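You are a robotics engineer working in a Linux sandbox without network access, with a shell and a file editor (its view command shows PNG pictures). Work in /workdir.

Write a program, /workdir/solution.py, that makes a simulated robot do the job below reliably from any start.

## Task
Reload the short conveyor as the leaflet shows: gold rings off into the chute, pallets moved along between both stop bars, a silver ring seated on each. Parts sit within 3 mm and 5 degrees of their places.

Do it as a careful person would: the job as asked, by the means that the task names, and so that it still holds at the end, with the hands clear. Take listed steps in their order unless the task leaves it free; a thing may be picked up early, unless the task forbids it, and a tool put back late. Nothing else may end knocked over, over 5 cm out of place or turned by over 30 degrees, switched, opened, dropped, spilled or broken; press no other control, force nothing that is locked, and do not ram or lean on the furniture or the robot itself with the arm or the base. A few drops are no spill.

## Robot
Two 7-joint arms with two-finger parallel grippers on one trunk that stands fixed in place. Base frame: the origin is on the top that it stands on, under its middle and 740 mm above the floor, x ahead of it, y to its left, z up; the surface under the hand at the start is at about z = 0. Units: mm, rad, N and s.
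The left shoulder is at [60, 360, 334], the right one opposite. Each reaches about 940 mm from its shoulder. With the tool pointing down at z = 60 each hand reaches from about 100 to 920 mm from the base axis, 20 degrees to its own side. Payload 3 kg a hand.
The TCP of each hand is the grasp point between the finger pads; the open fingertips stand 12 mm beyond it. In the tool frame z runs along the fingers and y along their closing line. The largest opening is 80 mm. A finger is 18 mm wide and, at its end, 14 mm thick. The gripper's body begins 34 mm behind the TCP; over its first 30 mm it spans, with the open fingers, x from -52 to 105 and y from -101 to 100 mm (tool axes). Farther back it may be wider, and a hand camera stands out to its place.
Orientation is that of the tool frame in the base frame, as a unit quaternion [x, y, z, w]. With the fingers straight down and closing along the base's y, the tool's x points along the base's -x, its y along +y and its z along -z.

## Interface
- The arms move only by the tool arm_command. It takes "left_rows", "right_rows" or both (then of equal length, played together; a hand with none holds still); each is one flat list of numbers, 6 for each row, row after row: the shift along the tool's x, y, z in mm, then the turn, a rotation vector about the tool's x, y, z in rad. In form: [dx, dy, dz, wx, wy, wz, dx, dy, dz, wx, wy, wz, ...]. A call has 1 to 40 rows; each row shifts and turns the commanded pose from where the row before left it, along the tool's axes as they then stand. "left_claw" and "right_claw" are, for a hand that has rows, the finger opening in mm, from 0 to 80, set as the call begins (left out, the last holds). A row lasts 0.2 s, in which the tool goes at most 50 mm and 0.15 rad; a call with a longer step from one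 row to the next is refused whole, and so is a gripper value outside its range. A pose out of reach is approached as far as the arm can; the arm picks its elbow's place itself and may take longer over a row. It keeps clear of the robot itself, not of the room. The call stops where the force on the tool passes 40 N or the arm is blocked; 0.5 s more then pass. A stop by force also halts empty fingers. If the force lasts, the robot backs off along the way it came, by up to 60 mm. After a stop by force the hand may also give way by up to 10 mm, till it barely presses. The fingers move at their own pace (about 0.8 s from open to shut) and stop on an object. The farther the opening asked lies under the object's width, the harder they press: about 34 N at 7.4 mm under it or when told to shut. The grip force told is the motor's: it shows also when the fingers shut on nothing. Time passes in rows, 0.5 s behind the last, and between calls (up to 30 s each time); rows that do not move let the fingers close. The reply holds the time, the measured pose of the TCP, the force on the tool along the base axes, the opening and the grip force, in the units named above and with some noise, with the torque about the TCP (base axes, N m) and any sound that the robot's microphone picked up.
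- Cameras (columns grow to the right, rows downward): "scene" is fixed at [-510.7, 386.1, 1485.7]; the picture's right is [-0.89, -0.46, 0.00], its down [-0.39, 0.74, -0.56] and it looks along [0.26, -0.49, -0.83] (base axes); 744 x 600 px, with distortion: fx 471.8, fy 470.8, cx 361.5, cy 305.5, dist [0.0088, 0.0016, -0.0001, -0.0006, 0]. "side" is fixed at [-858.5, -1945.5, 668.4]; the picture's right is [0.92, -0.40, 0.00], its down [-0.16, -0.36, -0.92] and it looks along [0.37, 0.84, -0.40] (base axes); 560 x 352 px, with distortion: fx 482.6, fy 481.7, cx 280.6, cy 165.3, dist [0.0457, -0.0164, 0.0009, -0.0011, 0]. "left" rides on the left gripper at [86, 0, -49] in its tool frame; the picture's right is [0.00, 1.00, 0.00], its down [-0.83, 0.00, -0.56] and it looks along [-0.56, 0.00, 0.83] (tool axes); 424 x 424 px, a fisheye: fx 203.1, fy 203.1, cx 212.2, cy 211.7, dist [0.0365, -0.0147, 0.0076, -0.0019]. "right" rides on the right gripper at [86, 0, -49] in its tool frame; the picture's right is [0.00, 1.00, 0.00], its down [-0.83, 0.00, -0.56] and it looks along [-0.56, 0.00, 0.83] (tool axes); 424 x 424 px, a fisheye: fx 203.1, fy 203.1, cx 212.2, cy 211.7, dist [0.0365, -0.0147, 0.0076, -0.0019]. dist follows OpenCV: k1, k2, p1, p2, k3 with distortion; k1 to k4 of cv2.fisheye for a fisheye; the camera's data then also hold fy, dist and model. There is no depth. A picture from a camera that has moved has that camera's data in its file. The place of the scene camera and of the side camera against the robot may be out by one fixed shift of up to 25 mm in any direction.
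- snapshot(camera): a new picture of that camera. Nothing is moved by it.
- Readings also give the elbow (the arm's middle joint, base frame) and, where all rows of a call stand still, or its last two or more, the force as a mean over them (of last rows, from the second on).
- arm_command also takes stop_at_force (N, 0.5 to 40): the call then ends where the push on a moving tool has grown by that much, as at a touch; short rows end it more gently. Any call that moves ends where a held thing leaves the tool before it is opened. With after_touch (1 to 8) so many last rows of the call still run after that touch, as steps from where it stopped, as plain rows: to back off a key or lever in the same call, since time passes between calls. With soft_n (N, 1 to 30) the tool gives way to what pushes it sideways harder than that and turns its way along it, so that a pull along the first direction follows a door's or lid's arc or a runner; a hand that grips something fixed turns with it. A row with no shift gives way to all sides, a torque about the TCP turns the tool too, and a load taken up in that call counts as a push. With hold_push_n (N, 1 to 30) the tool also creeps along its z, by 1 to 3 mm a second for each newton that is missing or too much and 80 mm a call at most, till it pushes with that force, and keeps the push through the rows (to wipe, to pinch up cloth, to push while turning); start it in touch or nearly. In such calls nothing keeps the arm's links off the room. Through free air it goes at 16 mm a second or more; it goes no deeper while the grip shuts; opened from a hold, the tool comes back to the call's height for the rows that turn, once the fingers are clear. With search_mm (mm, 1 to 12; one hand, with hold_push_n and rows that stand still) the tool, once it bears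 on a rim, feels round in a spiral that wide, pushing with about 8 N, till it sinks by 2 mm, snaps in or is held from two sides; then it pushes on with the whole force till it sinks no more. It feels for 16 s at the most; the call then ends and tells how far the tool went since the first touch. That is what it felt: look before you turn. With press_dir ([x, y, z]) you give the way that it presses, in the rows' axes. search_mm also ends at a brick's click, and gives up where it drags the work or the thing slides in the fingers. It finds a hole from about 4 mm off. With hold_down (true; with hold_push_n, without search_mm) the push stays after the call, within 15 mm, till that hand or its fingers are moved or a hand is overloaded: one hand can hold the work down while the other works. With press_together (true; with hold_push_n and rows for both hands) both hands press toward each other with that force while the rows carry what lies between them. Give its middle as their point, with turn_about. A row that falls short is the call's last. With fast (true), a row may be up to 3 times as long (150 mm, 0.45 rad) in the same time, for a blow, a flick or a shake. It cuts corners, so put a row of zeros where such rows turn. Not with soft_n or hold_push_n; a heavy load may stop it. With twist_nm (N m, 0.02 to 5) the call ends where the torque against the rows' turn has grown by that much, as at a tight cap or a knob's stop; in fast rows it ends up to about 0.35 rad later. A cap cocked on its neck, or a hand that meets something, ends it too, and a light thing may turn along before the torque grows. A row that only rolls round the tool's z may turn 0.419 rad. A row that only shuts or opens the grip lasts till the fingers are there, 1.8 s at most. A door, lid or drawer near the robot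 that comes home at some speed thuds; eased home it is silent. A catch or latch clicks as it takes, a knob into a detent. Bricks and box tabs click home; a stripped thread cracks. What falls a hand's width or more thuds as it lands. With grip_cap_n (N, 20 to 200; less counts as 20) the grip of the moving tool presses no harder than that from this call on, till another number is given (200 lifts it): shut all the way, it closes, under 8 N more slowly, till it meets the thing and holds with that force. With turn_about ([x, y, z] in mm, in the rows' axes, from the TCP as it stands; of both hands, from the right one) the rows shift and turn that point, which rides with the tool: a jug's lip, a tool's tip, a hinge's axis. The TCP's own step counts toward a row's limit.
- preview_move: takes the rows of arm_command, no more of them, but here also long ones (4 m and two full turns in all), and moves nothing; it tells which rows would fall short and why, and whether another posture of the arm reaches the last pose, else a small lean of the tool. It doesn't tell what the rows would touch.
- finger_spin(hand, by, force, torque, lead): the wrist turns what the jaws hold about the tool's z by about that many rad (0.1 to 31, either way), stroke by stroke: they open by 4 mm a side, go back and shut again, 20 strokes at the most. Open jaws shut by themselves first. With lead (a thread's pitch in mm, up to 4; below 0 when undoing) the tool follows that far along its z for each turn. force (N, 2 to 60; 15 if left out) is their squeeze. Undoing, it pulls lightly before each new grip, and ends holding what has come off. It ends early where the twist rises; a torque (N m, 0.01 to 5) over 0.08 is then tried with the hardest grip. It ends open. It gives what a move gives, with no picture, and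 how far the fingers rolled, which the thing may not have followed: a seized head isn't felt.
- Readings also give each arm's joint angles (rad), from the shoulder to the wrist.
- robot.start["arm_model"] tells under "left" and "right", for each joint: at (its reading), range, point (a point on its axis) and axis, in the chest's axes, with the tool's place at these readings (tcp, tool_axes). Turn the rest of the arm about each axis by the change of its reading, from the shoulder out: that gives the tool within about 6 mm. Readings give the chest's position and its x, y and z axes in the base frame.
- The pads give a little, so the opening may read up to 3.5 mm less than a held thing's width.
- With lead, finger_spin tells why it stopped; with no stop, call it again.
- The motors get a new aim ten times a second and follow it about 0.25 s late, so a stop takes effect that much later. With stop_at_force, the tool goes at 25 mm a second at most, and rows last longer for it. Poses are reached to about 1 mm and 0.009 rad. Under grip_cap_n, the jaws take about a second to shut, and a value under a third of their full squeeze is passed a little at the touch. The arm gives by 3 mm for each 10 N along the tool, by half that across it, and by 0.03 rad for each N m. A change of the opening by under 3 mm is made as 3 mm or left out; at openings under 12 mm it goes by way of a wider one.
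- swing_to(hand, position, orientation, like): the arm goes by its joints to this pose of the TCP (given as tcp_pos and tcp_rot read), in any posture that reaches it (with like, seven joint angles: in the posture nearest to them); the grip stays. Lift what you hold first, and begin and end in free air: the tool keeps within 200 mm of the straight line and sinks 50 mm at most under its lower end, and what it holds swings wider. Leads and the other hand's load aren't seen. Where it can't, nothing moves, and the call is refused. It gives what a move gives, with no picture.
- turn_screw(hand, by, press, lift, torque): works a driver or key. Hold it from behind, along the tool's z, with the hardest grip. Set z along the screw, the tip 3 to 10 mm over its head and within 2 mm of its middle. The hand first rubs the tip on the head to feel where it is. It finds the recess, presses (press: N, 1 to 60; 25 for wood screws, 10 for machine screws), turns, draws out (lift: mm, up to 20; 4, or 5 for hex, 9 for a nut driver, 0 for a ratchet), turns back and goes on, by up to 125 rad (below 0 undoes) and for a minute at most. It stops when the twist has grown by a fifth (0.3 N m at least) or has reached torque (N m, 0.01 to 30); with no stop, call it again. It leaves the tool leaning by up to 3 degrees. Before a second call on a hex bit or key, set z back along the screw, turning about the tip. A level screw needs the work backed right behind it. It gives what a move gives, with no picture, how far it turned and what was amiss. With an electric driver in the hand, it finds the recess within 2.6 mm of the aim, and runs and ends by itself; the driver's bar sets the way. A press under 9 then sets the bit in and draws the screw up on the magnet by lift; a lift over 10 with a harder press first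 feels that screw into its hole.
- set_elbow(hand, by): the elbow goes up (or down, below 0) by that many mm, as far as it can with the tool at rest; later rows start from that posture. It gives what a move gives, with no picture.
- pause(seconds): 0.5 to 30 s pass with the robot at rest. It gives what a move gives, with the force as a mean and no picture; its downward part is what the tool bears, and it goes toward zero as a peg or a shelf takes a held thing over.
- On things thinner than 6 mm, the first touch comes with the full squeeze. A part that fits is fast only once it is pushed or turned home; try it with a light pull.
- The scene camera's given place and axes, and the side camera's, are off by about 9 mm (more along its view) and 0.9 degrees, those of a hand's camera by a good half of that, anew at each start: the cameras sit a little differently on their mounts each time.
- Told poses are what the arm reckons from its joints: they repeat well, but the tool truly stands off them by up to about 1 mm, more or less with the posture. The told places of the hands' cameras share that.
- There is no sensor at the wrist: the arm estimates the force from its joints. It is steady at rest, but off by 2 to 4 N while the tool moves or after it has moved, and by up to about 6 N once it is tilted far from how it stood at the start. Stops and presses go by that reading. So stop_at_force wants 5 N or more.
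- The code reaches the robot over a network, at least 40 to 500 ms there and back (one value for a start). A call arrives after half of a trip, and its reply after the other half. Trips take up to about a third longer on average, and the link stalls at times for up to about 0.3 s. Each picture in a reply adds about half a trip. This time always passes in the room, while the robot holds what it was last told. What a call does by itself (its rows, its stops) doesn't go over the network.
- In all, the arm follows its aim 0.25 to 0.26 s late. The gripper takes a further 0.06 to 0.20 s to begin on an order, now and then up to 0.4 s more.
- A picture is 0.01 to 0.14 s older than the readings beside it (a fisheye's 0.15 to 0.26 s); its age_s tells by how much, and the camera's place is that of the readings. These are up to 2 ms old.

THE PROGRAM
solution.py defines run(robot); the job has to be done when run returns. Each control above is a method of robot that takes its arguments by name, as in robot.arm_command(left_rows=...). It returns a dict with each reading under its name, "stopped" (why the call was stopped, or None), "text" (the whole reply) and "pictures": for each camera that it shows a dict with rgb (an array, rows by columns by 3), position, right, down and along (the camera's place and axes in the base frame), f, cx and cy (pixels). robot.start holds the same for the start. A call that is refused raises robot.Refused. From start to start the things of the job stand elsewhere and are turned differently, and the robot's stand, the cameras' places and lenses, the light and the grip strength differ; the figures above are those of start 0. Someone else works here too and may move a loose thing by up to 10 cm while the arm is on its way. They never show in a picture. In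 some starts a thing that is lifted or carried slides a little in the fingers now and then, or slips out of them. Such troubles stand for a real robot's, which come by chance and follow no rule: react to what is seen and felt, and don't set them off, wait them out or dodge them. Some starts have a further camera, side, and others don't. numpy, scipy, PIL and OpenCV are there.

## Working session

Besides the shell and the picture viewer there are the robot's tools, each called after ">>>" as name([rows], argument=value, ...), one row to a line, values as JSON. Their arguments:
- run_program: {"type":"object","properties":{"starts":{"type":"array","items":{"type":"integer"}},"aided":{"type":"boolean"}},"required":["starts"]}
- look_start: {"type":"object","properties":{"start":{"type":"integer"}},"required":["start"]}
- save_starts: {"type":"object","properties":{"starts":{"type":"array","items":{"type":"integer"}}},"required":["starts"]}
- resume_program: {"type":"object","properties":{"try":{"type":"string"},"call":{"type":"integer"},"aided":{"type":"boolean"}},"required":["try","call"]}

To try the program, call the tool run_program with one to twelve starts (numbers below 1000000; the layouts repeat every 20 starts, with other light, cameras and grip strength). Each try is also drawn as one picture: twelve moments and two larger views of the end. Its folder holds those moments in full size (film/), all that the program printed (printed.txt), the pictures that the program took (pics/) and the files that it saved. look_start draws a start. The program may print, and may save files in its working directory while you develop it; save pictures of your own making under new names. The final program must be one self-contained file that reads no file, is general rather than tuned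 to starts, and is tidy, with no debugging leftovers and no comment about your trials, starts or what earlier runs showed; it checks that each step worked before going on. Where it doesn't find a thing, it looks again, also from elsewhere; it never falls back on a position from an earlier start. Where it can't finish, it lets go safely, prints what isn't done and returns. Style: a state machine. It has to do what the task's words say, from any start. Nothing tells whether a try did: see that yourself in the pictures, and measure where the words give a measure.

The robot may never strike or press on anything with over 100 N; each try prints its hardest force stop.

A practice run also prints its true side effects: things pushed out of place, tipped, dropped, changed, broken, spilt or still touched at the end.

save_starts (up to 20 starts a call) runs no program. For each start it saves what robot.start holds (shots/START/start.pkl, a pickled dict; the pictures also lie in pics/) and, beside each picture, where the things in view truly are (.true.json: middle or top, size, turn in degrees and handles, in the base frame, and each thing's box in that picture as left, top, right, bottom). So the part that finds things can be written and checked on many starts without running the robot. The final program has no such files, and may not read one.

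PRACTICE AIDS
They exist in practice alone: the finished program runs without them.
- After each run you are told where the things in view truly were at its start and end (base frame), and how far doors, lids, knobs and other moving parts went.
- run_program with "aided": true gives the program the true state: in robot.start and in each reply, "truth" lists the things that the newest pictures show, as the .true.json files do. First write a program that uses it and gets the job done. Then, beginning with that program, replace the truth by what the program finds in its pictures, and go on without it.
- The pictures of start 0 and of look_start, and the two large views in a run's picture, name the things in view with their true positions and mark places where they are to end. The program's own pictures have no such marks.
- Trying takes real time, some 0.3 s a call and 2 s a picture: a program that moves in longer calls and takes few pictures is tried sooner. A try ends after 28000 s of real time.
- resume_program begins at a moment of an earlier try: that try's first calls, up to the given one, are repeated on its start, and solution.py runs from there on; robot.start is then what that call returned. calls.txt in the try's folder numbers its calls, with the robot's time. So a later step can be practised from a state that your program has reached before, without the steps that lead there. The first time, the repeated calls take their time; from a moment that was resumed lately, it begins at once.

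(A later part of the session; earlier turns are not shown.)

```bash
cd /workdir; cat mk.sh; wc -l src/*; cat src/d_job.py
```

```text
#!/bin/bash
cd /workdir
if [ "$1" = final ]; then cat src/*.py > solution.py; else cat src/*.py dbg.py > solution.py; fi
if [ "$1" = drop ]; then sed "s/__ONLY__/$2/; s/__DROPS__/$3/" drop.py >> solution.py; fi
python -c "import solution" && wc -l solution.py
  115 src/a_head.py
  190 src/b_vision.py
  360 src/b_vision2.py
  226 src/c_arm.py
  576 src/d_job.py
 1467 total
# ---------------------------------------------------------------------------
# The job
# ---------------------------------------------------------------------------
GRIP_DEPTH = {"gold": 13.5, "silver": 13.5, "red": 17.0, "yellow": 13.0, "pallet": 10.0}
LEAST_DEPTH = 6.0       # of the fingertips under a part's top
HOVER = 34.0            # a part is lined up this far over its place
CARRY_FOOT_Z = PEG_Z + 12       # the lowest point of a carried part
END_OFFSET = 25.0       # a bar that is to stand on its end is held this far from its middle
SEARCH_SPOTS = {"left": [(40, 240), (150, 330), (130, 130), (-40, 330), (-40, 120), (60, 0)],
                "right": [(130, -130), (130, -300), (150, 40), (0, -60), (0, -220), (0, -380), (60, 160)]}
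BENCH_Y = {"gold": -120.0, "red": -120.0, "yellow": 115.0, "silver": 115.0}     # free deck, to turn a fallen part on
TRAY_X = 155.0          # about where the tray lies beside the conveyor
MOST_TRIES = 15


@dataclass
class Step:
    name: str
    kind: str
    side: str
    place: tuple            # of the part's top, in the conveyor's frame
    yaw: float = 0.0        # of the hand at that place
    pallet: int = None      # the pallet that has to stand in its place for this step
    tolerance: float = 3.0
    done: bool = False
    tries: int = 0


def leaflet():
    """The steps in their order."""
    return [
        *[Step(f"gold ring {k + 1} into the chute", "gold", "left",
               (CHUTE_TOP[0], y, CHUTE_FLOOR_Z + RING_HEIGHT), yaw=-90, tolerance=1.4) for k, y in enumerate(CHUTE_Y)],
        Step("red stop bar into its holes", "red", "right", (0, HOLE_Y["red"], DECK_Z + BAR_HEIGHT)),
        Step("pallets along the conveyor", "pallet", "left", (0, PALLET_Y[-1] + 4, PLATE_Z), tolerance=12),
        *[Step(f"pallet {k + 1} into its place", "pallet", "right", (0, y, PLATE_Z), tolerance=1.0)
          for k, y in enumerate(PALLET_Y)],
        Step("yellow stop bar into its holes", "yellow", "right", (0, HOLE_Y["yellow"], DECK_Z + BAR_HEIGHT), pallet=2),
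        *[Step(f"silver ring onto pallet {k + 1}", "silver", "right", (0, y, BOSS_Z + RING_HEIGHT), pallet=k)
          for k, y in enumerate(PALLET_Y)],
    ]


class State(Enum):
    SURVEY = auto()         # find the conveyor
    CALIBRATE = auto()      # both cameras, on its holes
    FIND_CHUTE = auto()
    CHECK = auto()          # is the present step done?
    FIND = auto()           # the part for it
    GRASP = auto()
    DRAG = auto()           # a part clear of what hems it in
    SLIDE = auto()          # a pallet, or a ring that lies just beside its place in the chute
    TURN_UP = auto()        # a bar that has fallen over
    TOPPLE = auto()         # a ring that stands on its edge
    FLIP = auto()           # a ring that has fallen on its face
    CARRY = auto()
    SEAT = auto()
    PUT_BACK = auto()
    RECOVER = auto()        # after a slip or a blocked move
    FINISH = auto()
    END = auto()


class Reload:
    def __init__(self, robot):
        readings = dict(robot.start)
        self.arms = {side: Arm(robot, side, readings) for side in ("left", "right")}
        self.arm = self.arms["right"]
        self.chute = None           # the conveyor's frame as measured at the chute
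        self.steps, self.index = leaflet(), 0
        self.disturbed = False      # whether anything was handled in this round of the steps
        self.rounds = self.mishaps = 0
        self.hint = None            # where the wanted part was last known to be
        self.part = self.view = None    # the wanted part and its close-up picture
        self.blocks = []            # what is seen to stand near it
        self.felt = []              # what the fingers have met near it
        self.origin = None          # where it was taken from
        self.in_hand = None         # its pose in the tool frame while it is held
        self.misses = 0             # how often it has failed to go in since it was taken
        self.goal = None            # its pose to be
        self.shift = None           # the way that it has to be slid, if it is not to be lifted
        self.aim = None             # where a part has just been put

    def run(self):
        state = State.SURVEY
        while state is not State.END:
            try:
                state = getattr(self, state.name.lower())()
            except Slipped:
                print(f"{self.step.name}: the part slipped out")
                self.in_hand, self.hint, state = None, self.arm.tool.pos, State.RECOVER
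            except Blocked as trouble:
                print(f"{state.name.lower()}: {trouble}")
                self.mishaps += 1
                state = State.END if state is State.FINISH else State.RECOVER
                if self.mishaps > MOST_TRIES and state is State.RECOVER:
                    state = State.FINISH
        left = [step.name for step in self.steps if not step.done]
        print("Not done: " + "; ".join(left) if left else "The conveyor is reloaded.")

    # -- helpers ------------------------------------------------------------

    @property
    def step(self):
        return self.steps[self.index]

    def use(self, side):
        """Make one arm the working one, with the other out of its way."""
        if side != self.arm.side:
            self.arm.park()
            self.arm = self.arms[side]
        return self.arm

    def place_of(self, step):
        frame = self.chute if step.kind == "gold" else self.arms[step.side].belt
        return frame @ Pose(step.place, yawed(step.yaw))

    def bench(self, on_rail, height):
        """A place over a stretch of the conveyor's deck that is free during the present step."""
        return self.arm.belt @ Pose([PIN_X - 2 if on_rail else 8, BENCH_Y[self.step.kind], DECK_Z + height])

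    def pallet_in(self, view, number):
        """The pallet that a picture shows at or near one of the three places, or None."""
        belt = self.arm.belt
        return nearest(find_pallets(view, belt), belt.apply([0, PALLET_Y[number], 0]), 30)

    def go_back_to_pallets(self):
        self.index = next(k for k, step in enumerate(self.steps) if step.kind == "pallet")
        self.hint = None
        return State.CHECK

    def loose_parts(self, view, half, finder):
        """The parts for the present step in a picture, without those that are in their places."""
        step, belt = self.step, self.arm.belt
        parts = finder(view, step.kind, belt, half)
        for other in self.steps:
            if other.done and other.kind == step.kind != "pallet":
                placed = nearest(parts, self.place_of(other).pos, 12)
                parts = [part for part in parts if part is not placed]
        return [part for part in parts if np.all(np.abs(belt.local(part.pose.pos)[:2] - (25, 15)) < (235, 465))]

    def blocks_in(self, view, but):
        """What the hand must clear near a part: the fixed things, the placed parts and those in the picture."""
        belt = self.arm.belt
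        others = find_rings(view, but.pose.pos, 130) + find_pallets(view, belt)
        others += [bar for colour in HOLE_Y for bar in find_bars(view, colour, but.pose.pos, 130, least=0.3)]
        others += [Part(step.kind, self.place_of(step)) for step in self.steps
                   if step.done and not step.kind == but.kind == "pallet"]
        others = [other for other in others
                  if other.kind != but.kind or np.linalg.norm(other.pose.pos - but.pose.pos) > 15]
        return fixed_blocks(belt) + [block for other in others for block in part_blocks(other)]

    def held_part(self, view):
        """Measure the held part afresh, as it may have slid in the fingers; returns its pose."""
        if self.arm.opening < self.part.width - 6:
            raise Slipped
        pose, slides = view.tool @ self.in_hand, [-4 * UP, -8 * UP]
        if not self.part.is_ring:
            slides += [way * pose.rot[:, 0] for way in (-6, -12, -18, -24, 6)]
        seen = self.part.at(pose).refitted([view], slides)
        if seen:    # sideways the grasp tells better than the picture, unless they differ plainly
            differ = np.linalg.norm((seen.pose.pos - pose.pos)[:2]) > (5 if self.part.is_ring else 2)
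            pose = Pose(seen.pose.pos, pose.rot) if differ else pose.at_height(seen.pose.pos[2])
        self.in_hand = view.tool.inverse() @ pose
        return pose

    def tool_for(self, pose):
        """The tool pose that brings the held part to `pose`."""
        return pose @ self.in_hand.inverse()

    def lift(self):
        """Raise the held part to the height at which it is carried, which is returned."""
        height, pose = CARRY_FOOT_Z + self.part.height, self.arm.tool @ self.in_hand
        if pose.pos[2] < height:
            self.arm.move(self.tool_for(pose.at_height(height)), 8)
        return height

    def let_go(self, gap=13):
        self.in_hand = None
        self.arm.grip(min(self.arm.opening + gap, 80))
        self.arm.rise()

    # -- finding the cell ---------------------------------------------------

    def survey(self):
        for side in ("left", "right"):
            arm = self.arms[side]
            arm.rise(340)
            arm.move(arm.parking.at_height(340))
        self.arms["left"].park()
        arm, views = self.arm, []
        for x, y in ((410, -180), (410, -330), (410, -30), (500, -180), (340, -180)):
            arm.move(hand([x, y, 260]), opening=80)
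            views.append(arm.look())
            arm.belt = find_conveyor(views)
            if arm.belt:
                return State.CALIBRATE
        print("The conveyor was not found.")
        return State.FINISH

    def calibrate(self):
        middle = np.mean(list(HOLE_Y.values()))
        yellow, red = HOLE_Y["yellow"], HOLE_Y["red"]
        plans = {   # y on the conveyor, distance, yaw, lean
            "right": [(red, 170, 0, LEAN), (middle, 200, -50, LEAN), (middle, 200, 0, LEAN), (middle, 200, 50, LEAN),
                      (middle, 260, 0, 14), (middle, 200, 0, 42), (yellow, 170, 0, LEAN)],
            "left": [(yellow + 110, 190, 0, LEAN), (yellow + 40, 190, -60, LEAN), (yellow, 170, 0, LEAN),
                     (yellow, 190, 45, LEAN), (yellow, 260, 0, 14), (yellow - 70, 190, 0, 42)]}
        slacks = {"right": (30, 30, 0.7, 5), "left": (1.5, 1.5, 0.7, 0.03)}
        belt = self.arms["right"].belt
        for side, plan in plans.items():
            arm, views, result = self.use(side), [], None
            for extra in (0, 35):
                for y, distance, yaw, lean in plan:
                    goal = hand_viewing(belt.apply([0, y, DECK_Z]), distance + extra, belt.yaw + yaw, lean)
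                    goal = goal.at_height(max(goal.pos[2], CRUISE_Z + 10))
                    if arm.reaches(goal):
                        arm.travel(goal, opening=80)
                        views.append(arm.look())
                result = calibrate(views, belt, slacks[side])
                if result:
                    break
            if not result:
                print(f"The {side} camera could not be calibrated.")
                return State.FINISH
            arm.mount, arm.belt = result
            belt = arm.belt
        return State.FIND_CHUTE

    def find_chute(self):
        arm, middle = self.use("left"), Pose(CHUTE_TOP)
        for y, distance in ((CHUTE_Y[0], 150), (CHUTE_Y[1], 150), (CHUTE_Y[0], 200)):
            view = arm.look_at(arm.belt.apply([CHUTE_TOP[0], y, CHUTE_TOP[2]]), arm.belt.yaw - 90, distance)
            pose, agreement = fit([view], CHUTE, arm.belt @ middle, (3, 3, 0.3, 0.01, 0.01, 0.1))
            if agreement > 0.5:
                self.chute = pose @ middle.inverse()
                return State.CHECK
        print("The chute was not found.")
        return State.FINISH

    # -- the steps ----------------------------------------------------------

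    def check(self):
        step = self.step
        arm = self.use(step.side)
        self.goal = self.place_of(step)
        view = arm.look_at(self.goal.pos, self.goal.yaw)
        pallet = self.pallet_in(view, step.pallet) if step.kind == "silver" else None
        if pallet:
            self.goal.pos[:2] = pallet.pose.pos[:2]
        tolerance = max(step.tolerance, min(step.tolerance + (1.0 if step.done else 0.25 * step.tries), 2.4))
        step.done = False
        part = nearest(self.loose_parts(view, 90, find_parts), self.goal.pos, 52)
        if part:
            miss = self.goal.local(part.pose.pos)
            askew = 0.0 if part.is_ring else abs(wrap(part.pose.yaw - self.goal.yaw, 180))
            step.done = np.linalg.norm(miss[:2]) < tolerance and abs(miss[2]) < 4.5 and askew < 4
            self.hint = part.pose.pos
            if self.aim is not None and step.kind not in HOLE_Y and np.linalg.norm(part.pose.pos - self.aim) < 5:
                shares = (0.7, 0.7, 0) if step.kind == "gold" else (0, 0.7, 0)
                arm.drift = np.clip(arm.drift + (part.pose.pos - self.aim) * shares, -2, 2)
        self.aim = None
        if step.done:
            return self.advance()
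        step.tries += 1
        return State.FIND if step.tries <= MOST_TRIES else State.FINISH

    def advance(self):
        """On to the next step; after a round in which things were handled, all are checked again."""
        self.hint, self.felt, self.index = None, [], self.index + 1
        if self.index < len(self.steps):
            return State.CHECK
        self.index, self.rounds = 0, self.rounds + 1
        again, self.disturbed = self.disturbed and self.rounds < 4, False
        return State.CHECK if again else State.FINISH

    def find(self):
        arm, step = self.arm, self.step
        spots, first = [arm.belt.apply([x, y, 40]) for x, y in SEARCH_SPOTS[arm.side]], self.goal.pos
        if step.kind == "pallet" and step.side == "left":   # the last pallet, which pushes the others
            spots, first = [arm.belt.apply([0, y, 40]) for y in (250, 140, 30)], arm.belt.apply([0, 400, 0])
        elif step.kind == "pallet":
            return State.GRASP if self.hint is not None and self.close_up(self.hint) else self.go_back_to_pallets()
        elif self.hint is not None:
            spots, first = [np.r_[self.hint[:2], 40], *spots], self.hint
        finders = [spot_parts, spot_standing_rings] if step.kind in RINGS else [spot_parts]
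        if self.misses > 1:     # a standing ring may be what was in the way
            finders.reverse()
        for finder, spot in product(finders, spots):
            if not arm.reaches(hand_viewing(spot, 270, arm.belt.yaw)):
                continue
            parts = self.loose_parts(arm.look_at(spot, arm.belt.yaw, 270), 230, finder)
            for part in sorted(parts, key=lambda part: np.linalg.norm((part.pose.pos - first)[:2])):
                if self.close_up(part.pose.pos, finder):
                    return State.TOPPLE if self.part.stands else State.GRASP
        print(f"{step.name}: the part was not found")
        return State.FINISH

    def close_up(self, place, finder=spot_parts):
        """Look at the wanted part near `place` from above and from two sides; tells whether it is there."""
        arm = self.arm
        for _ in range(3):
            self.view = arm.look_at(np.r_[place[:2], min(place[2], 110)], arm.belt.yaw)
            self.part = nearest(self.loose_parts(self.view, 100, finder), place, 50)
            if self.part is None:
                return False
            if np.linalg.norm((self.part.pose.pos - place)[:2]) < 12:
                break
            place = self.part.pose.pos
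        if self.part.kind != "pallet":
            views, across = [self.view], self.part.pose.rot[:, 1]
            for shift in (70, -70):
                beside = self.view.tool.shifted(shift * across)
                if arm.reaches(beside):
                    arm.move(beside)
                    views.append(arm.look())
            self.part = resolve(views, self.part)
        return self.part is not None

    def holds(self, part, gaps=(14, 7)):
        """The holds on a part that leave room for the hand, best first, as (part, tool pose, opening).

        The part's frame is turned the way of the hand that takes it.
        """
        turns = range(0, 360, 15) if part.is_ring else (0,) if part.kind == "pallet" else (0, 180)
        offsets = (0, 25, -25, 38, -38) if part.roll and not part.is_ring else (0,)
        top = PEG_Z - PLATE_Z if part.kind == "pallet" else 0.0
        depth, options = min(GRIP_DEPTH[part.kind], part.height - 3), []
        for angle, offset, lean, gap in product(turns, offsets, (LEAN, 10, -10, 42), gaps):
            turned = part.at(part.pose.turned(angle))
            tool = turned.pose @ hand_at_depth(depth - top, offset, lean)
            lack = lack_of_room(tool, part.width, part.width + gap, self.blocks + self.felt)
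            if depth - lack >= LEAST_DEPTH:
                cost = (max(lack - 1.5, 0) + abs(wrap(turned.pose.yaw - self.arm.belt.yaw, 360)) / 60
                        + 5 * abs(tool.rot[2, 1]) + (offset / 25) ** 2 + abs(LEAN - lean) / 10 + (14 - gap) / 3)
                options.append((cost, turned, tool.raised(lack), part.width + gap))
        return [option[1:] for option in sorted(options, key=lambda option: option[0])]

    def within_reach(self, tool):
        return self.arm.reaches(tool.at_height(max(tool.pos[2] + 45, CRUISE_Z)), tool)

    def take(self, part, tool, opening, views=()):
        """Come from above, look once more and shut the fingers on the part; tells whether they hold it."""
        arm, hold = self.arm, part.pose.inverse() @ tool
        above = tool.raised(45)
        arm.travel(above.at_height(max(above.pos[2], CRUISE_Z)), opening)
        if above.pos[2] < CRUISE_Z:
            arm.move(above, CAREFUL)
        view = arm.look()
        seen = part.refitted([view])
        if seen is None or np.linalg.norm(seen.pose.pos - part.pose.pos) > 7:
            return False
        self.part = part.refitted([*views, view]) or seen
        tool, self.disturbed = self.part.pose @ hold, True
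        arm.settle(tool.at_height(above.pos[2]))
        if not arm.eases_to(tool):
            self.felt += finger_blocks(arm.tool, opening)
            return False
        arm.settle(tool.at_height(arm.tool.pos[2]))
        arm.grip(0)
        if not part.width - 5 < arm.opening < part.width + 4:
            return False
        self.origin, self.in_hand = self.part.pose, arm.tool.inverse() @ self.part.pose
        self.in_hand.pos[1] = 0.0       # the fingers centre it
        self.misses = 0
        return True

    def grasp(self):
        part = self.part
        self.hint, self.shift = part.pose.pos, None
        way = self.goal.pos - part.pose.pos
        if part.kind == "pallet":
            self.shift = (way - self.arm.drift) * (1, 1, 0)
            part = nearest(find_rings(self.view, part.pose.pos, 20), part.pose.pos, 10) or part
        elif part.kind == "gold" and not part.roll and part.pose.tilt < 3 and np.linalg.norm(way) < 6:
            self.shift = way * (1, 1, 0)
        self.blocks = self.blocks_in(self.view, part)
        if part.roll:
            self.goal = self.bench(part.is_ring, part.height)
            if np.linalg.norm(part.pose.pos - self.goal.pos) < 10:
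                return State.FLIP if part.is_ring else State.TURN_UP
        hold = next((hold for hold in self.holds(part)[:12] if self.within_reach(hold[1])), None)
        if hold is None:
            return State.DRAG
        if not self.take(*hold, views=[self.view]):
            return State.RECOVER
        if self.shift is None:
            return State.CARRY
        self.in_hand = None
        return State.SLIDE

    def drag(self):
        """Press the shut fingers on the part and pull it to where there is more room for a grasp."""
        def crowding(way):
            moved = part.at(part.pose.shifted(way))
            return 0.0 if self.holds(moved, gaps=(22,)) else lack_of_room(moved.pose @ hand_at_depth(6), 0, 80, blocks)

        arm, part, blocks = self.arm, self.part, self.blocks
        ways = [distance * yawed(heading)[:, 0] for distance in (15, 28, 45) for heading in range(0, 360, 45)]
        ways = sorted((way for way in ways if is_clear(part, way, blocks)), key=crowding)
        tools = [Pose(part.pose.apply([offset, 0, 0]), yawed(yaw)) @ hand_at_depth(0, 0, lean) for offset, lean, yaw
                 in product((0,) if part.is_ring else (0, 25, -25, 48, -48), (0, LEAN, -15, 45), (0, 45, -45, 90, -90))]
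        for way in ways:
            for tool in tools:
                lack = max(lack_of_room(pose.raised(2), 0, 0, blocks) for pose in (tool, tool.shifted(way)))
                if lack == 0 and self.within_reach(tool):
                    arm.travel(tool.at_height(max(tool.pos[2] + 20, CRUISE_Z)), opening=0)
                    arm.move(tool.raised(12), CAREFUL)
                    arm.feel(tool.raised(-6), 6)
                    arm.press(arm.rows_to(arm.tool.shifted(way), GENTLE))
                    arm.rise()
                    self.disturbed, self.hint, self.felt = True, part.pose.pos + way, []
                    return State.CHECK
        print(f"{self.step.name}: the part cannot be grasped where it lies")
        self.felt = []
        return State.CHECK

    def turn_up(self):
        """Roll a fallen bar a quarter turn: stand it on its end and take it again from another side."""
        arm, bar, hold = self.arm, self.part, hand_at_depth(12, END_OFFSET, 62)
        swing = 45 * (pin_side(self.view, bar) if bar.roll == 90 else 1)
        middle = self.bench(True, BAR_LENGTH / 2).pos
        heading, past_pins = arm.heading_to(middle), 70

        def on_end(part, side):
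            return Pose(middle, yawed(heading + side) @ pitched(-90)) @ Pose([0, 0, part.outline.depth / 2])

        if not self.take(bar, bar.pose @ hold, bar.width + 14, views=[self.view]):
            return State.RECOVER
        arm.move(arm.tool.raised(90), 8)
        standing = self.tool_for(on_end(bar, -swing))
        arm.move(standing.raised(HOVER), 25)
        arm.feel(standing.raised(-3), 6)
        self.hint = middle
        self.let_go(past_pins - bar.width)
        arm.move(arm.tool.raised(60), CAREFUL)
        arm.move(hand(arm.tool.pos, heading, 20))

        bar = Part(bar.kind, None, bar.roll - 90)
        bar.pose = on_end(bar, swing)
        arm.move((bar.pose @ hold).raised(60))
        if not self.take(bar, bar.pose @ hold, past_pins):
            return State.RECOVER
        arm.move(arm.tool.raised(40), 8)
        self.origin = self.bench(False, bar.height)
        self.goal = self.origin if bar.roll else self.place_of(self.step)
        arm.move(self.tool_for(self.origin.raised(90)), 25)
        return State.CARRY

    def topple(self):
        """Push over a ring that stands on its edge, toward the middle of the row that it is in."""
        arm, ring = self.arm, self.part.pose
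        row = min((0, CHUTE_TOP[0] if self.part.kind == "gold" else TRAY_X),
                  key=lambda x: abs(x - arm.belt.local(ring.pos)[0]))
        way = min((ring.rot[:, 1], -ring.rot[:, 1]), key=lambda way: abs(row - arm.belt.local(ring.pos + way)[0]))
        start = Pose(ring.pos - 34 * way + RING_WIDTH / 2 * UP, arm.belt.rot) @ hand_at_depth(9)
        arm.travel(start.at_height(CRUISE_Z + 20), opening=0)
        if arm.eases_to(start):
            arm.feel(start.shifted(45 * way), 8)
        self.disturbed, self.hint, self.misses = True, ring.pos + 35 * way, 0
        return State.CHECK

    def flip(self):
        """Turn a ring over in two stages; between them it stands on its edge inside the eased fingers."""
        arm, ring = self.arm, self.part
        ring = ring.at(Pose(ring.pose.pos, yawed(arm.heading_to(ring.pose.pos) / 2)))
        if not self.take(ring, ring.pose @ hand_at_depth(18, -5, -20), ring.width + 14, views=[self.view]):
            return State.RECOVER
        base = self.part.pose.raised(-RING_HEIGHT)
        self.hint = base.pos
        self.tip_over(base, RING_WIDTH, RING_HEIGHT, 80)
        arm.move(base @ hand([-5, 0, RING_WIDTH / 2 + 2], 0, -24), SLOW)
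        arm.grip(0)
        if arm.opening < RING_WIDTH - 5:
            return State.RECOVER
        self.tip_over(base, RING_HEIGHT, RING_WIDTH, 72)
        arm.move(base @ hand(90 * UP), CAREFUL)
        return State.CHECK

    def tip_over(self, base, length, height, degrees):
        """Turn the held ring in the air and set it back on `base`, so that it settles on its next side."""
        arm = self.arm
        edge, new_edge = base @ Pose([length / 2, 0, 0]), base @ Pose([-height / 2, 0, 0], pitched(degrees))
        down = new_edge @ edge.inverse() @ arm.tool
        arm.move(arm.tool.raised(35), 8)
        arm.move(down.raised(15), CAREFUL)
        arm.feel(down.raised(-1), 6)
        self.in_hand = None
        arm.grip(RING_WIDTH + 7)

    def slide(self):
        arm = self.arm
        end = arm.tool.shifted(self.shift)
        if np.linalg.norm(self.shift) > 40:
            arm.move(end.shifted(-25 * unit(self.shift)), CAREFUL)
        if arm.feel(end, 20) < 3:
            arm.settle(end)
            self.aim = self.goal.pos if self.step.kind == "pallet" else None
        self.let_go(8)
        return State.CHECK

    def carry(self):
        arm, step = self.arm, self.step
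        over = self.goal.at_height(self.lift())
        if step.pallet is not None and not self.part.roll:
            arm.move(self.tool_for(over @ Pose([80, 0, 0])), 25)
            view = arm.look()
            self.held_part(view)
            pallet = self.pallet_in(view, step.pallet)
            if pallet is None or arm.belt.local(pallet.pose.pos)[1] > PALLET_Y[step.pallet] + 3.5:
                return State.PUT_BACK
            if step.kind == "silver":
                self.goal.pos[:2] = over.pos[:2] = pallet.pose.pos[:2]
        elif step.kind == "red" and over.local(arm.tool.pos)[0] > 70:   # along the deck, not over the tray
            arm.move(self.tool_for(over @ Pose([0, max(over.local(arm.tool.pos)[1] - 70, 0), 0])), 25)
        arm.move(self.tool_for(over), 25)
        return State.SEAT

    def seat(self):
        if not self.set_down(self.goal.shifted(-self.arm.drift)):
            self.misses += 1
            return State.CARRY if self.misses < 2 else State.PUT_BACK
        self.hint = self.aim = self.goal.pos
        self.let_go()
        return State.CHECK

    def set_down(self, goal):
        """Lower the held part from above into `goal`; tells whether it went in."""
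        arm, width = self.arm, self.part.width
        if not arm.eases_to(self.tool_for(goal.raised(HOVER))):
            return False
        view = arm.look()
        self.held_part(view)
        home = self.tool_for(goal)
        blocks = fixed_blocks(arm.belt) + [block for pallet in find_pallets(view, arm.belt)
                                           for block in part_blocks(pallet)]
        lack = lack_of_room(home, width, width + 13, blocks)
        end = home.raised(min(lack, 6.0) if lack > 0 else -2.0)
        if not arm.eases_to(home.raised(HOVER - 12)):
            return False
        arm.settle(home.raised(HOVER - 12))
        if arm.feel(end, 8, GENTLE) < 3:
            return True
        for remedy in ({"soft_n": 2}, {"search_mm": 4}, None):
            if (self.held_part(arm.look()).pos - goal.pos)[2] < 6:
                return True
            if remedy:
                arm.press(np.zeros((12, 6)), **remedy)
        return False

    def put_back(self):
        """Return the held part to where it was taken from."""
        self.arm.move(self.tool_for(self.origin.at_height(self.lift())), 25)
        self.set_down(self.origin)
        self.let_go()
        self.step.tries += 1
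        return State.CHECK if self.step.pallet is None else self.go_back_to_pallets()

    def recover(self):
        if self.in_hand is not None:
            return State.PUT_BACK
        if self.arm.readings[self.arm.side + "_finger_force"] > 5:
            self.let_go()
        self.arm.park()
        return State.SURVEY if self.chute is None else State.CHECK

    def finish(self):
        if self.in_hand is not None:
            self.arm.feel(self.arm.tool.at_height(15), 8)
            self.let_go()
        self.arm.park()
        return State.END


def run(robot):
    Reload(robot).run()
```

```bash
cd /workdir; cat src/a_head.py src/b_vision.py
```

```text
"""Reload the short conveyor.

Order of work, as on the leaflet: gold rings into the chute, red stop bar into the
far holes, pallets along to the red bar, yellow stop bar behind them, a silver ring
onto each pallet.  Everything is measured with the two hand cameras, which are first
calibrated on the conveyor's pin holes.  Units are mm, N and rad unless a name or a
comment says degrees.
"""
from contextlib import suppress
from dataclasses import dataclass, field
from enum import Enum, auto
from itertools import product

import cv2
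import numpy as np
from scipy.ndimage import gaussian_filter1d, maximum_filter
from scipy.optimize import least_squares
from scipy.signal import find_peaks
from scipy.spatial.transform import Rotation

# ---------------------------------------------------------------------------
# Dimensions.  The conveyor's frame has its origin on the table under the middle of
# the conveyor, x across it (toward the chute) and y along it (toward the chute's
# closed end).  A part's frame has its origin in the middle of its top face.
# ---------------------------------------------------------------------------
DECK_Z = 60.0
SLATS_X = 28.0      # half width of the slats between the deck's rails
PIN_X = 46.0
HOLE_Z = 59.0
HOLE_Y = {"yellow": -13.0, "red": -345.0}

PLATE_Z, BOSS_Z, PEG_Z = 74.0, 87.0, 99.0
PALLET_WIDTH, PEG_WIDTH = 104.0, 22.0
PALLET_Y = (-284.7, -180.4, -76.1)

CHUTE_TOP = (125.0, 265.0, 60.0)    # middle of the chute, level with its side walls
CHUTE_HALF = (33.75, 106.7)         # from there to the side walls and to the end wall
CHUTE_FLOOR_Z = 50.0
CHUTE_Y = (338.0, 277.3, 216.6)

RING_WIDTH, RING_HEIGHT = 58.0, 22.0
RING_EDGES = (11.5, 28.7)       # radii of the bore and the rim
RING_BANDS = {"gold": (13.85, 26.2), "silver": (13.6, 26.0)}     # mean radii of the bright hub and rim faces
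BAR_LENGTH, BAR_WIDTH, BAR_HEIGHT, PIN_LENGTH = 116.0, 16.0, 24.0, 12.0

UP = np.array([0.0, 0.0, 1.0])


# ---------------------------------------------------------------------------
# Geometry
# ---------------------------------------------------------------------------
def unit(v):
    return v / np.maximum(np.linalg.norm(v, axis=-1, keepdims=True), 1e-9)


def turn(rotvec):
    return Rotation.from_rotvec(rotvec).as_matrix()


def yawed(degrees):
    return turn(np.radians(degrees) * UP)


def pitched(degrees):
    return turn([0, np.radians(degrees), 0])


def wrap(angle, period):
    return (angle + period / 2) % period - period / 2


@dataclass
class Pose:
    pos: np.ndarray
    rot: np.ndarray = field(default_factory=lambda: np.eye(3))

    def __post_init__(self):
        self.pos = np.array(self.pos, float)

    def __matmul__(self, other):
        return Pose(self.apply(other.pos), self.rot @ other.rot)

    def apply(self, points):
        return np.asarray(points, float) @ self.rot.T + self.pos

    def local(self, points):
        return (np.asarray(points, float) - self.pos) @ self.rot

    def inverse(self):
        return Pose(-self.pos @ self.rot, self.rot.T)

    def shifted(self, way):
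        return Pose(self.pos + way, self.rot)

    def raised(self, dz):
        return self.shifted(dz * UP)

    def turned(self, degrees):
        """Turned about its own z axis."""
        return Pose(self.pos, self.rot @ yawed(degrees))

    def at_height(self, z):
        return self.raised(z - self.pos[2])

    @property
    def yaw(self):
        """Heading of the x axis, in degrees."""
        return np.degrees(np.arctan2(self.rot[1, 0], self.rot[0, 0]))

    @property
    def tilt(self):
        """Angle of the z axis from the vertical, in degrees."""
        return np.degrees(np.arccos(np.clip(self.rot[2, 2], -1, 1)))


# ---------------------------------------------------------------------------
# Pictures
# ---------------------------------------------------------------------------
class View:
    """One picture of a hand camera, with the hand's pose and opening at that time."""

    def __init__(self, picture, tool, opening, mount):
        self.picture, self.tool, self.opening = picture, tool, opening
        u, _, vt = np.linalg.svd(np.column_stack([picture[k] for k in ("right", "down", "along")]))
        self.told = Pose(picture["position"], u @ vt)
        self.remount(mount)
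        r, g, b = np.moveaxis(np.asarray(picture["rgb"], np.float32), 2, 0)
        grey = (r + g + b) / 3
        self.channels = {"grey": grey, "light": np.log(grey + 8), "warmth": 2 * np.log(r + 8) - np.log(b + 8),
                         "red": r - g, "yellow": (r + g) / 2 - b}

    def remount(self, mount):
        """Apply the camera's mounting error: a shift and a turn in its own axes."""
        self.camera = self.told @ Pose(mount[:3], turn(mount[3:]))

    def project(self, points):
        x, y, z = np.moveaxis(self.camera.local(points), -1, 0)
        pic, radius = self.picture, np.maximum(np.hypot(x, y), 1e-9)
        angle = np.arctan2(radius, z)
        scale = angle * np.polyval([*pic["dist"][::-1], 1.0], angle ** 2) / radius
        return np.stack([pic["cx"] + pic["f"] * x * scale, pic["cy"] + pic["fy"] * y * scale], -1)

    def sample(self, channel, points):
        """Values of a channel at a two-dimensional array of places in space."""
        return cv2.remap(self.channels[channel], self.project(points).astype(np.float32), None,
                         cv2.INTER_LINEAR, borderMode=cv2.BORDER_REPLICATE)

    def behind(self, place, z):
        """The place at height `z` that looks to be where `place` is."""
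        eye = self.camera.pos
        return eye + (place - eye) * (z - eye[2]) / (place[2] - eye[2])

    def sees(self, points):
        """Which places lie in the picture and are not hidden by the hand."""
        pixels, size = self.project(points), np.array(self.channels["grey"].shape[::-1])
        seen = np.all((pixels > 2) & (pixels < size - 3), axis=-1)
        seen &= np.linalg.norm(pixels - size / 2, axis=-1) < 0.53 * size[0]
        eye = self.tool.local(self.camera.pos)
        ray = self.tool.local(points) - eye
        for face in (9.0, -9.0):
            share = (face - eye[0]) / np.minimum(ray[..., 0], -1e-6)
            beside = np.abs(eye[1] + share * ray[..., 1]) - self.opening / 2
            z = eye[2] + share * ray[..., 2]
            finger = (beside > 0) & (z < 12) & (beside < np.where(z < -6, 28, 16))
            seen &= ~((share < 1) & (finger | (z < -31)))
        return seen


def grid(centre, half, step):
    """A level square of places round `centre`, indexed [x, y]."""
    line = np.arange(-half, half + step / 2, step)
    return centre + np.stack([*np.meshgrid(line, line, indexing="ij"), np.zeros((len(line),) * 2)], -1)


def radii(half, step):
    return np.linalg.norm(grid(np.zeros(3), half, step), axis=-1)


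def peaks(score, least, apart):
    """Indices of a map's local maxima, best first."""
    found = np.argwhere((score >= least) & (score == maximum_filter(score, apart)))
    return sorted(map(tuple, found), key=lambda index: -score[index])


# ---------------------------------------------------------------------------
# Fitting outlines
# ---------------------------------------------------------------------------
@dataclass
class Outline:
    """Points on a part's visible lines, in the part's frame."""
    points: np.ndarray
    outward: np.ndarray     # level directions across the lines
    split: int              # the points before and from this index must each agree with a picture
    channel: str
    band: float = 0.0       # half width of a bright band; 0 for an edge
    sign: float = 1.0       # 1: the edge is brighter inside, -1: darker inside, 0: either
    depth: float = 0.0      # height of the side face under an edge

    def placed(self, pose, view):
        """The points in space; where a side face shows, its foot is the outline."""
        points, outward = pose.apply(self.points), self.outward @ pose.rot.T
        facing = np.sum((view.camera.pos - points) * outward, axis=1) > 0
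        return points - self.depth * facing[:, None] * pose.rot[:, 2], outward


class StandingOutline(Outline):
    """Of a ring on its edge, with y along its axis; the oblong is wrapped round the half that faces the camera."""

    def placed(self, pose, view):
        x, _, z = pose.local(view.camera.pos)
        radius, facing = RING_WIDTH / 2, pitched(np.degrees(np.arctan2(x, z)))
        angle = self.points[:, 0] / radius * np.arccos(min(radius / np.hypot(x, z), 1))
        points = np.column_stack([radius * np.sin(angle), self.points[:, 1], radius * np.cos(angle)])
        return pose.apply(points @ facing.T), self.outward @ (pose.rot @ facing).T


def circles(all_radii, count):
    angle = np.linspace(0, 2 * np.pi, count, endpoint=False)
    outward = np.column_stack([np.cos(angle), np.sin(angle), 0 * angle])
    return np.vstack([r * outward for r in all_radii]), np.vstack([outward] * len(all_radii))


def sides(*specs):
    """Straight lines, each as (heading of its normal in degrees, distance, half length, points, z)."""
    points, outward = [], []
    for heading, distance, half, count, z in specs:
        normal, along, _ = yawed(heading).T
        points += [distance * normal + t * along + z * UP for t in np.linspace(-half, half, count)]
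        outward += [normal] * count
    return np.array(points), np.array(outward)


def bar_outline(colour, on_side):
    width, height = (BAR_HEIGHT, BAR_WIDTH) if on_side else (BAR_WIDTH, BAR_HEIGHT)
    bevel = 0.2
    ends = [(heading, BAR_LENGTH / 2 - bevel, width / 2 - 3, 8, 0) for heading in (0, 180)]
    flanks = [(heading, width / 2 - bevel, BAR_LENGTH / 2 - 4, 28, 0) for heading in (90, 270)]
    return Outline(*sides(*ends, *flanks), 16, colour, depth=height)


RINGS = {colour: Outline(*circles(bands, 48), 48, "light", band=2.5) for colour, bands in RING_BANDS.items()}
RING_BACK = Outline(*circles(RING_EDGES, 48), 48, "light", sign=0.0)
RING_ON_EDGE = StandingOutline(*sides(*[(heading, RING_WIDTH / 2, 8, 10, 0) for heading in (0, 180)],
                                      *[(heading, RING_HEIGHT / 2, 19, 20, 0) for heading in (90, 270)]),
                               20, "warmth", sign=0.0)
PALLET = Outline(*sides(*[(heading, PALLET_WIDTH / 2, 21, 12, 0) for heading in (0, 180)],
                        *[(heading, 55.15, 14, 12, 0) for heading in (45, 135, 225, 315)]),
                 24, "grey", sign=-1.0, depth=10.0)
CHUTE = Outline(*sides((90, CHUTE_HALF[1], 28, 16, 5), *[(heading, CHUTE_HALF[0], 95, 40, 0) for heading in (0, 180)]),
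                16, "light", band=1.5)


def trace(view, outline, pose, reach):
    """Look across the outline for the real lines: the places found, and how strong they are."""
    step = 0.25
    points, outward = outline.placed(pose, view)
    blur = 0.8 * outline.band or np.linalg.norm(pose.pos - view.camera.pos) / 200
    margin = int(3 * blur / step)
    offsets = step * np.arange(-int(reach / step) - margin, int(reach / step) + margin + 1)
    profile = view.sample(outline.channel, points[:, None] + offsets[:, None] * outward[:, None])
    order = 2 if outline.band else 1
    response = gaussian_filter1d(profile, blur / step, axis=1, order=order)
    response = -outline.sign * response if outline.sign else np.abs(response)
    response = response[:, margin:-margin] * (blur / step) ** order
    index, best = np.arange(len(points)), response[:, 1:-1].argmax(axis=1) + 1
    before, peak, after = (response[index, best + k] for k in (-1, 0, 1))
    shift = (before - after) / np.minimum(2 * (before + after - 2 * peak), -1e-9)
    found = points + (offsets[margin + best] + step * np.clip(shift, -1, 1))[:, None] * outward
    return points, outward, found, np.where(peak >= np.maximum(before, after), peak, 0.0)


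def fit(views, outline, guess, slack, reaches=(4.0, 3.0, 2.0, 1.5, 1.5)):
    """Fit an outline to pictures, starting from `guess`.

    `slack` tells how far the guess may be off, along and about its own axes (mm and
    degrees).  Returns the pose and the share of the visible outline that agrees with it.
    """
    pose, agreement = guess, 0.0
    axes = np.kron(np.eye(2), guess.rot)
    stiffness = axes / np.r_[slack[:3], np.radians(slack[3:])] ** 2 @ axes.T
    for reach in reaches:
        rows, errors, strengths, groups = [], [], [], []
        for view in views:
            points, outward, found, strength = trace(view, outline, pose, reach)
            normal = unit(np.cross(found - view.camera.pos, np.cross(outward, pose.rot[:, 2])))
            seen = view.sees(points)
            rows.append(np.hstack([normal, np.cross(points - pose.pos, normal)])[seen])
            errors.append(np.sum(normal * (found - points), axis=1)[seen])
            strengths.append(strength[seen])
            groups.append(np.flatnonzero(seen) < outline.split)
        rows, errors, strengths, groups = map(np.concatenate, (rows, errors, strengths, groups))
        if len(errors) < len(outline.points) / 3 or groups.all() or not groups.any():
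            return guess, 0.0
        clear = strengths > max(*np.percentile(strengths, (70, 95)) * (0.25, 0.12), 1e-3)
        offset = np.r_[pose.pos - guess.pos, Rotation.from_matrix(pose.rot @ guess.rot.T).as_rotvec()]
        move = np.zeros(6)
        for width in (reach, reach / 2, reach / 4):
            weights = clear / (1 + ((errors - rows @ move) / width) ** 2) ** 2
            move = np.linalg.solve(rows.T * weights @ rows + stiffness,
                                   rows.T * weights @ errors - stiffness @ offset)
        pose = Pose(pose.pos + move[:3], turn(move[3:]) @ pose.rot)
        agrees = clear & (np.abs(errors - rows @ move) < 0.9)
        agreement = np.percentile([agrees[groups].mean(), agrees[~groups].mean()], 20)
    return pose, agreement
```

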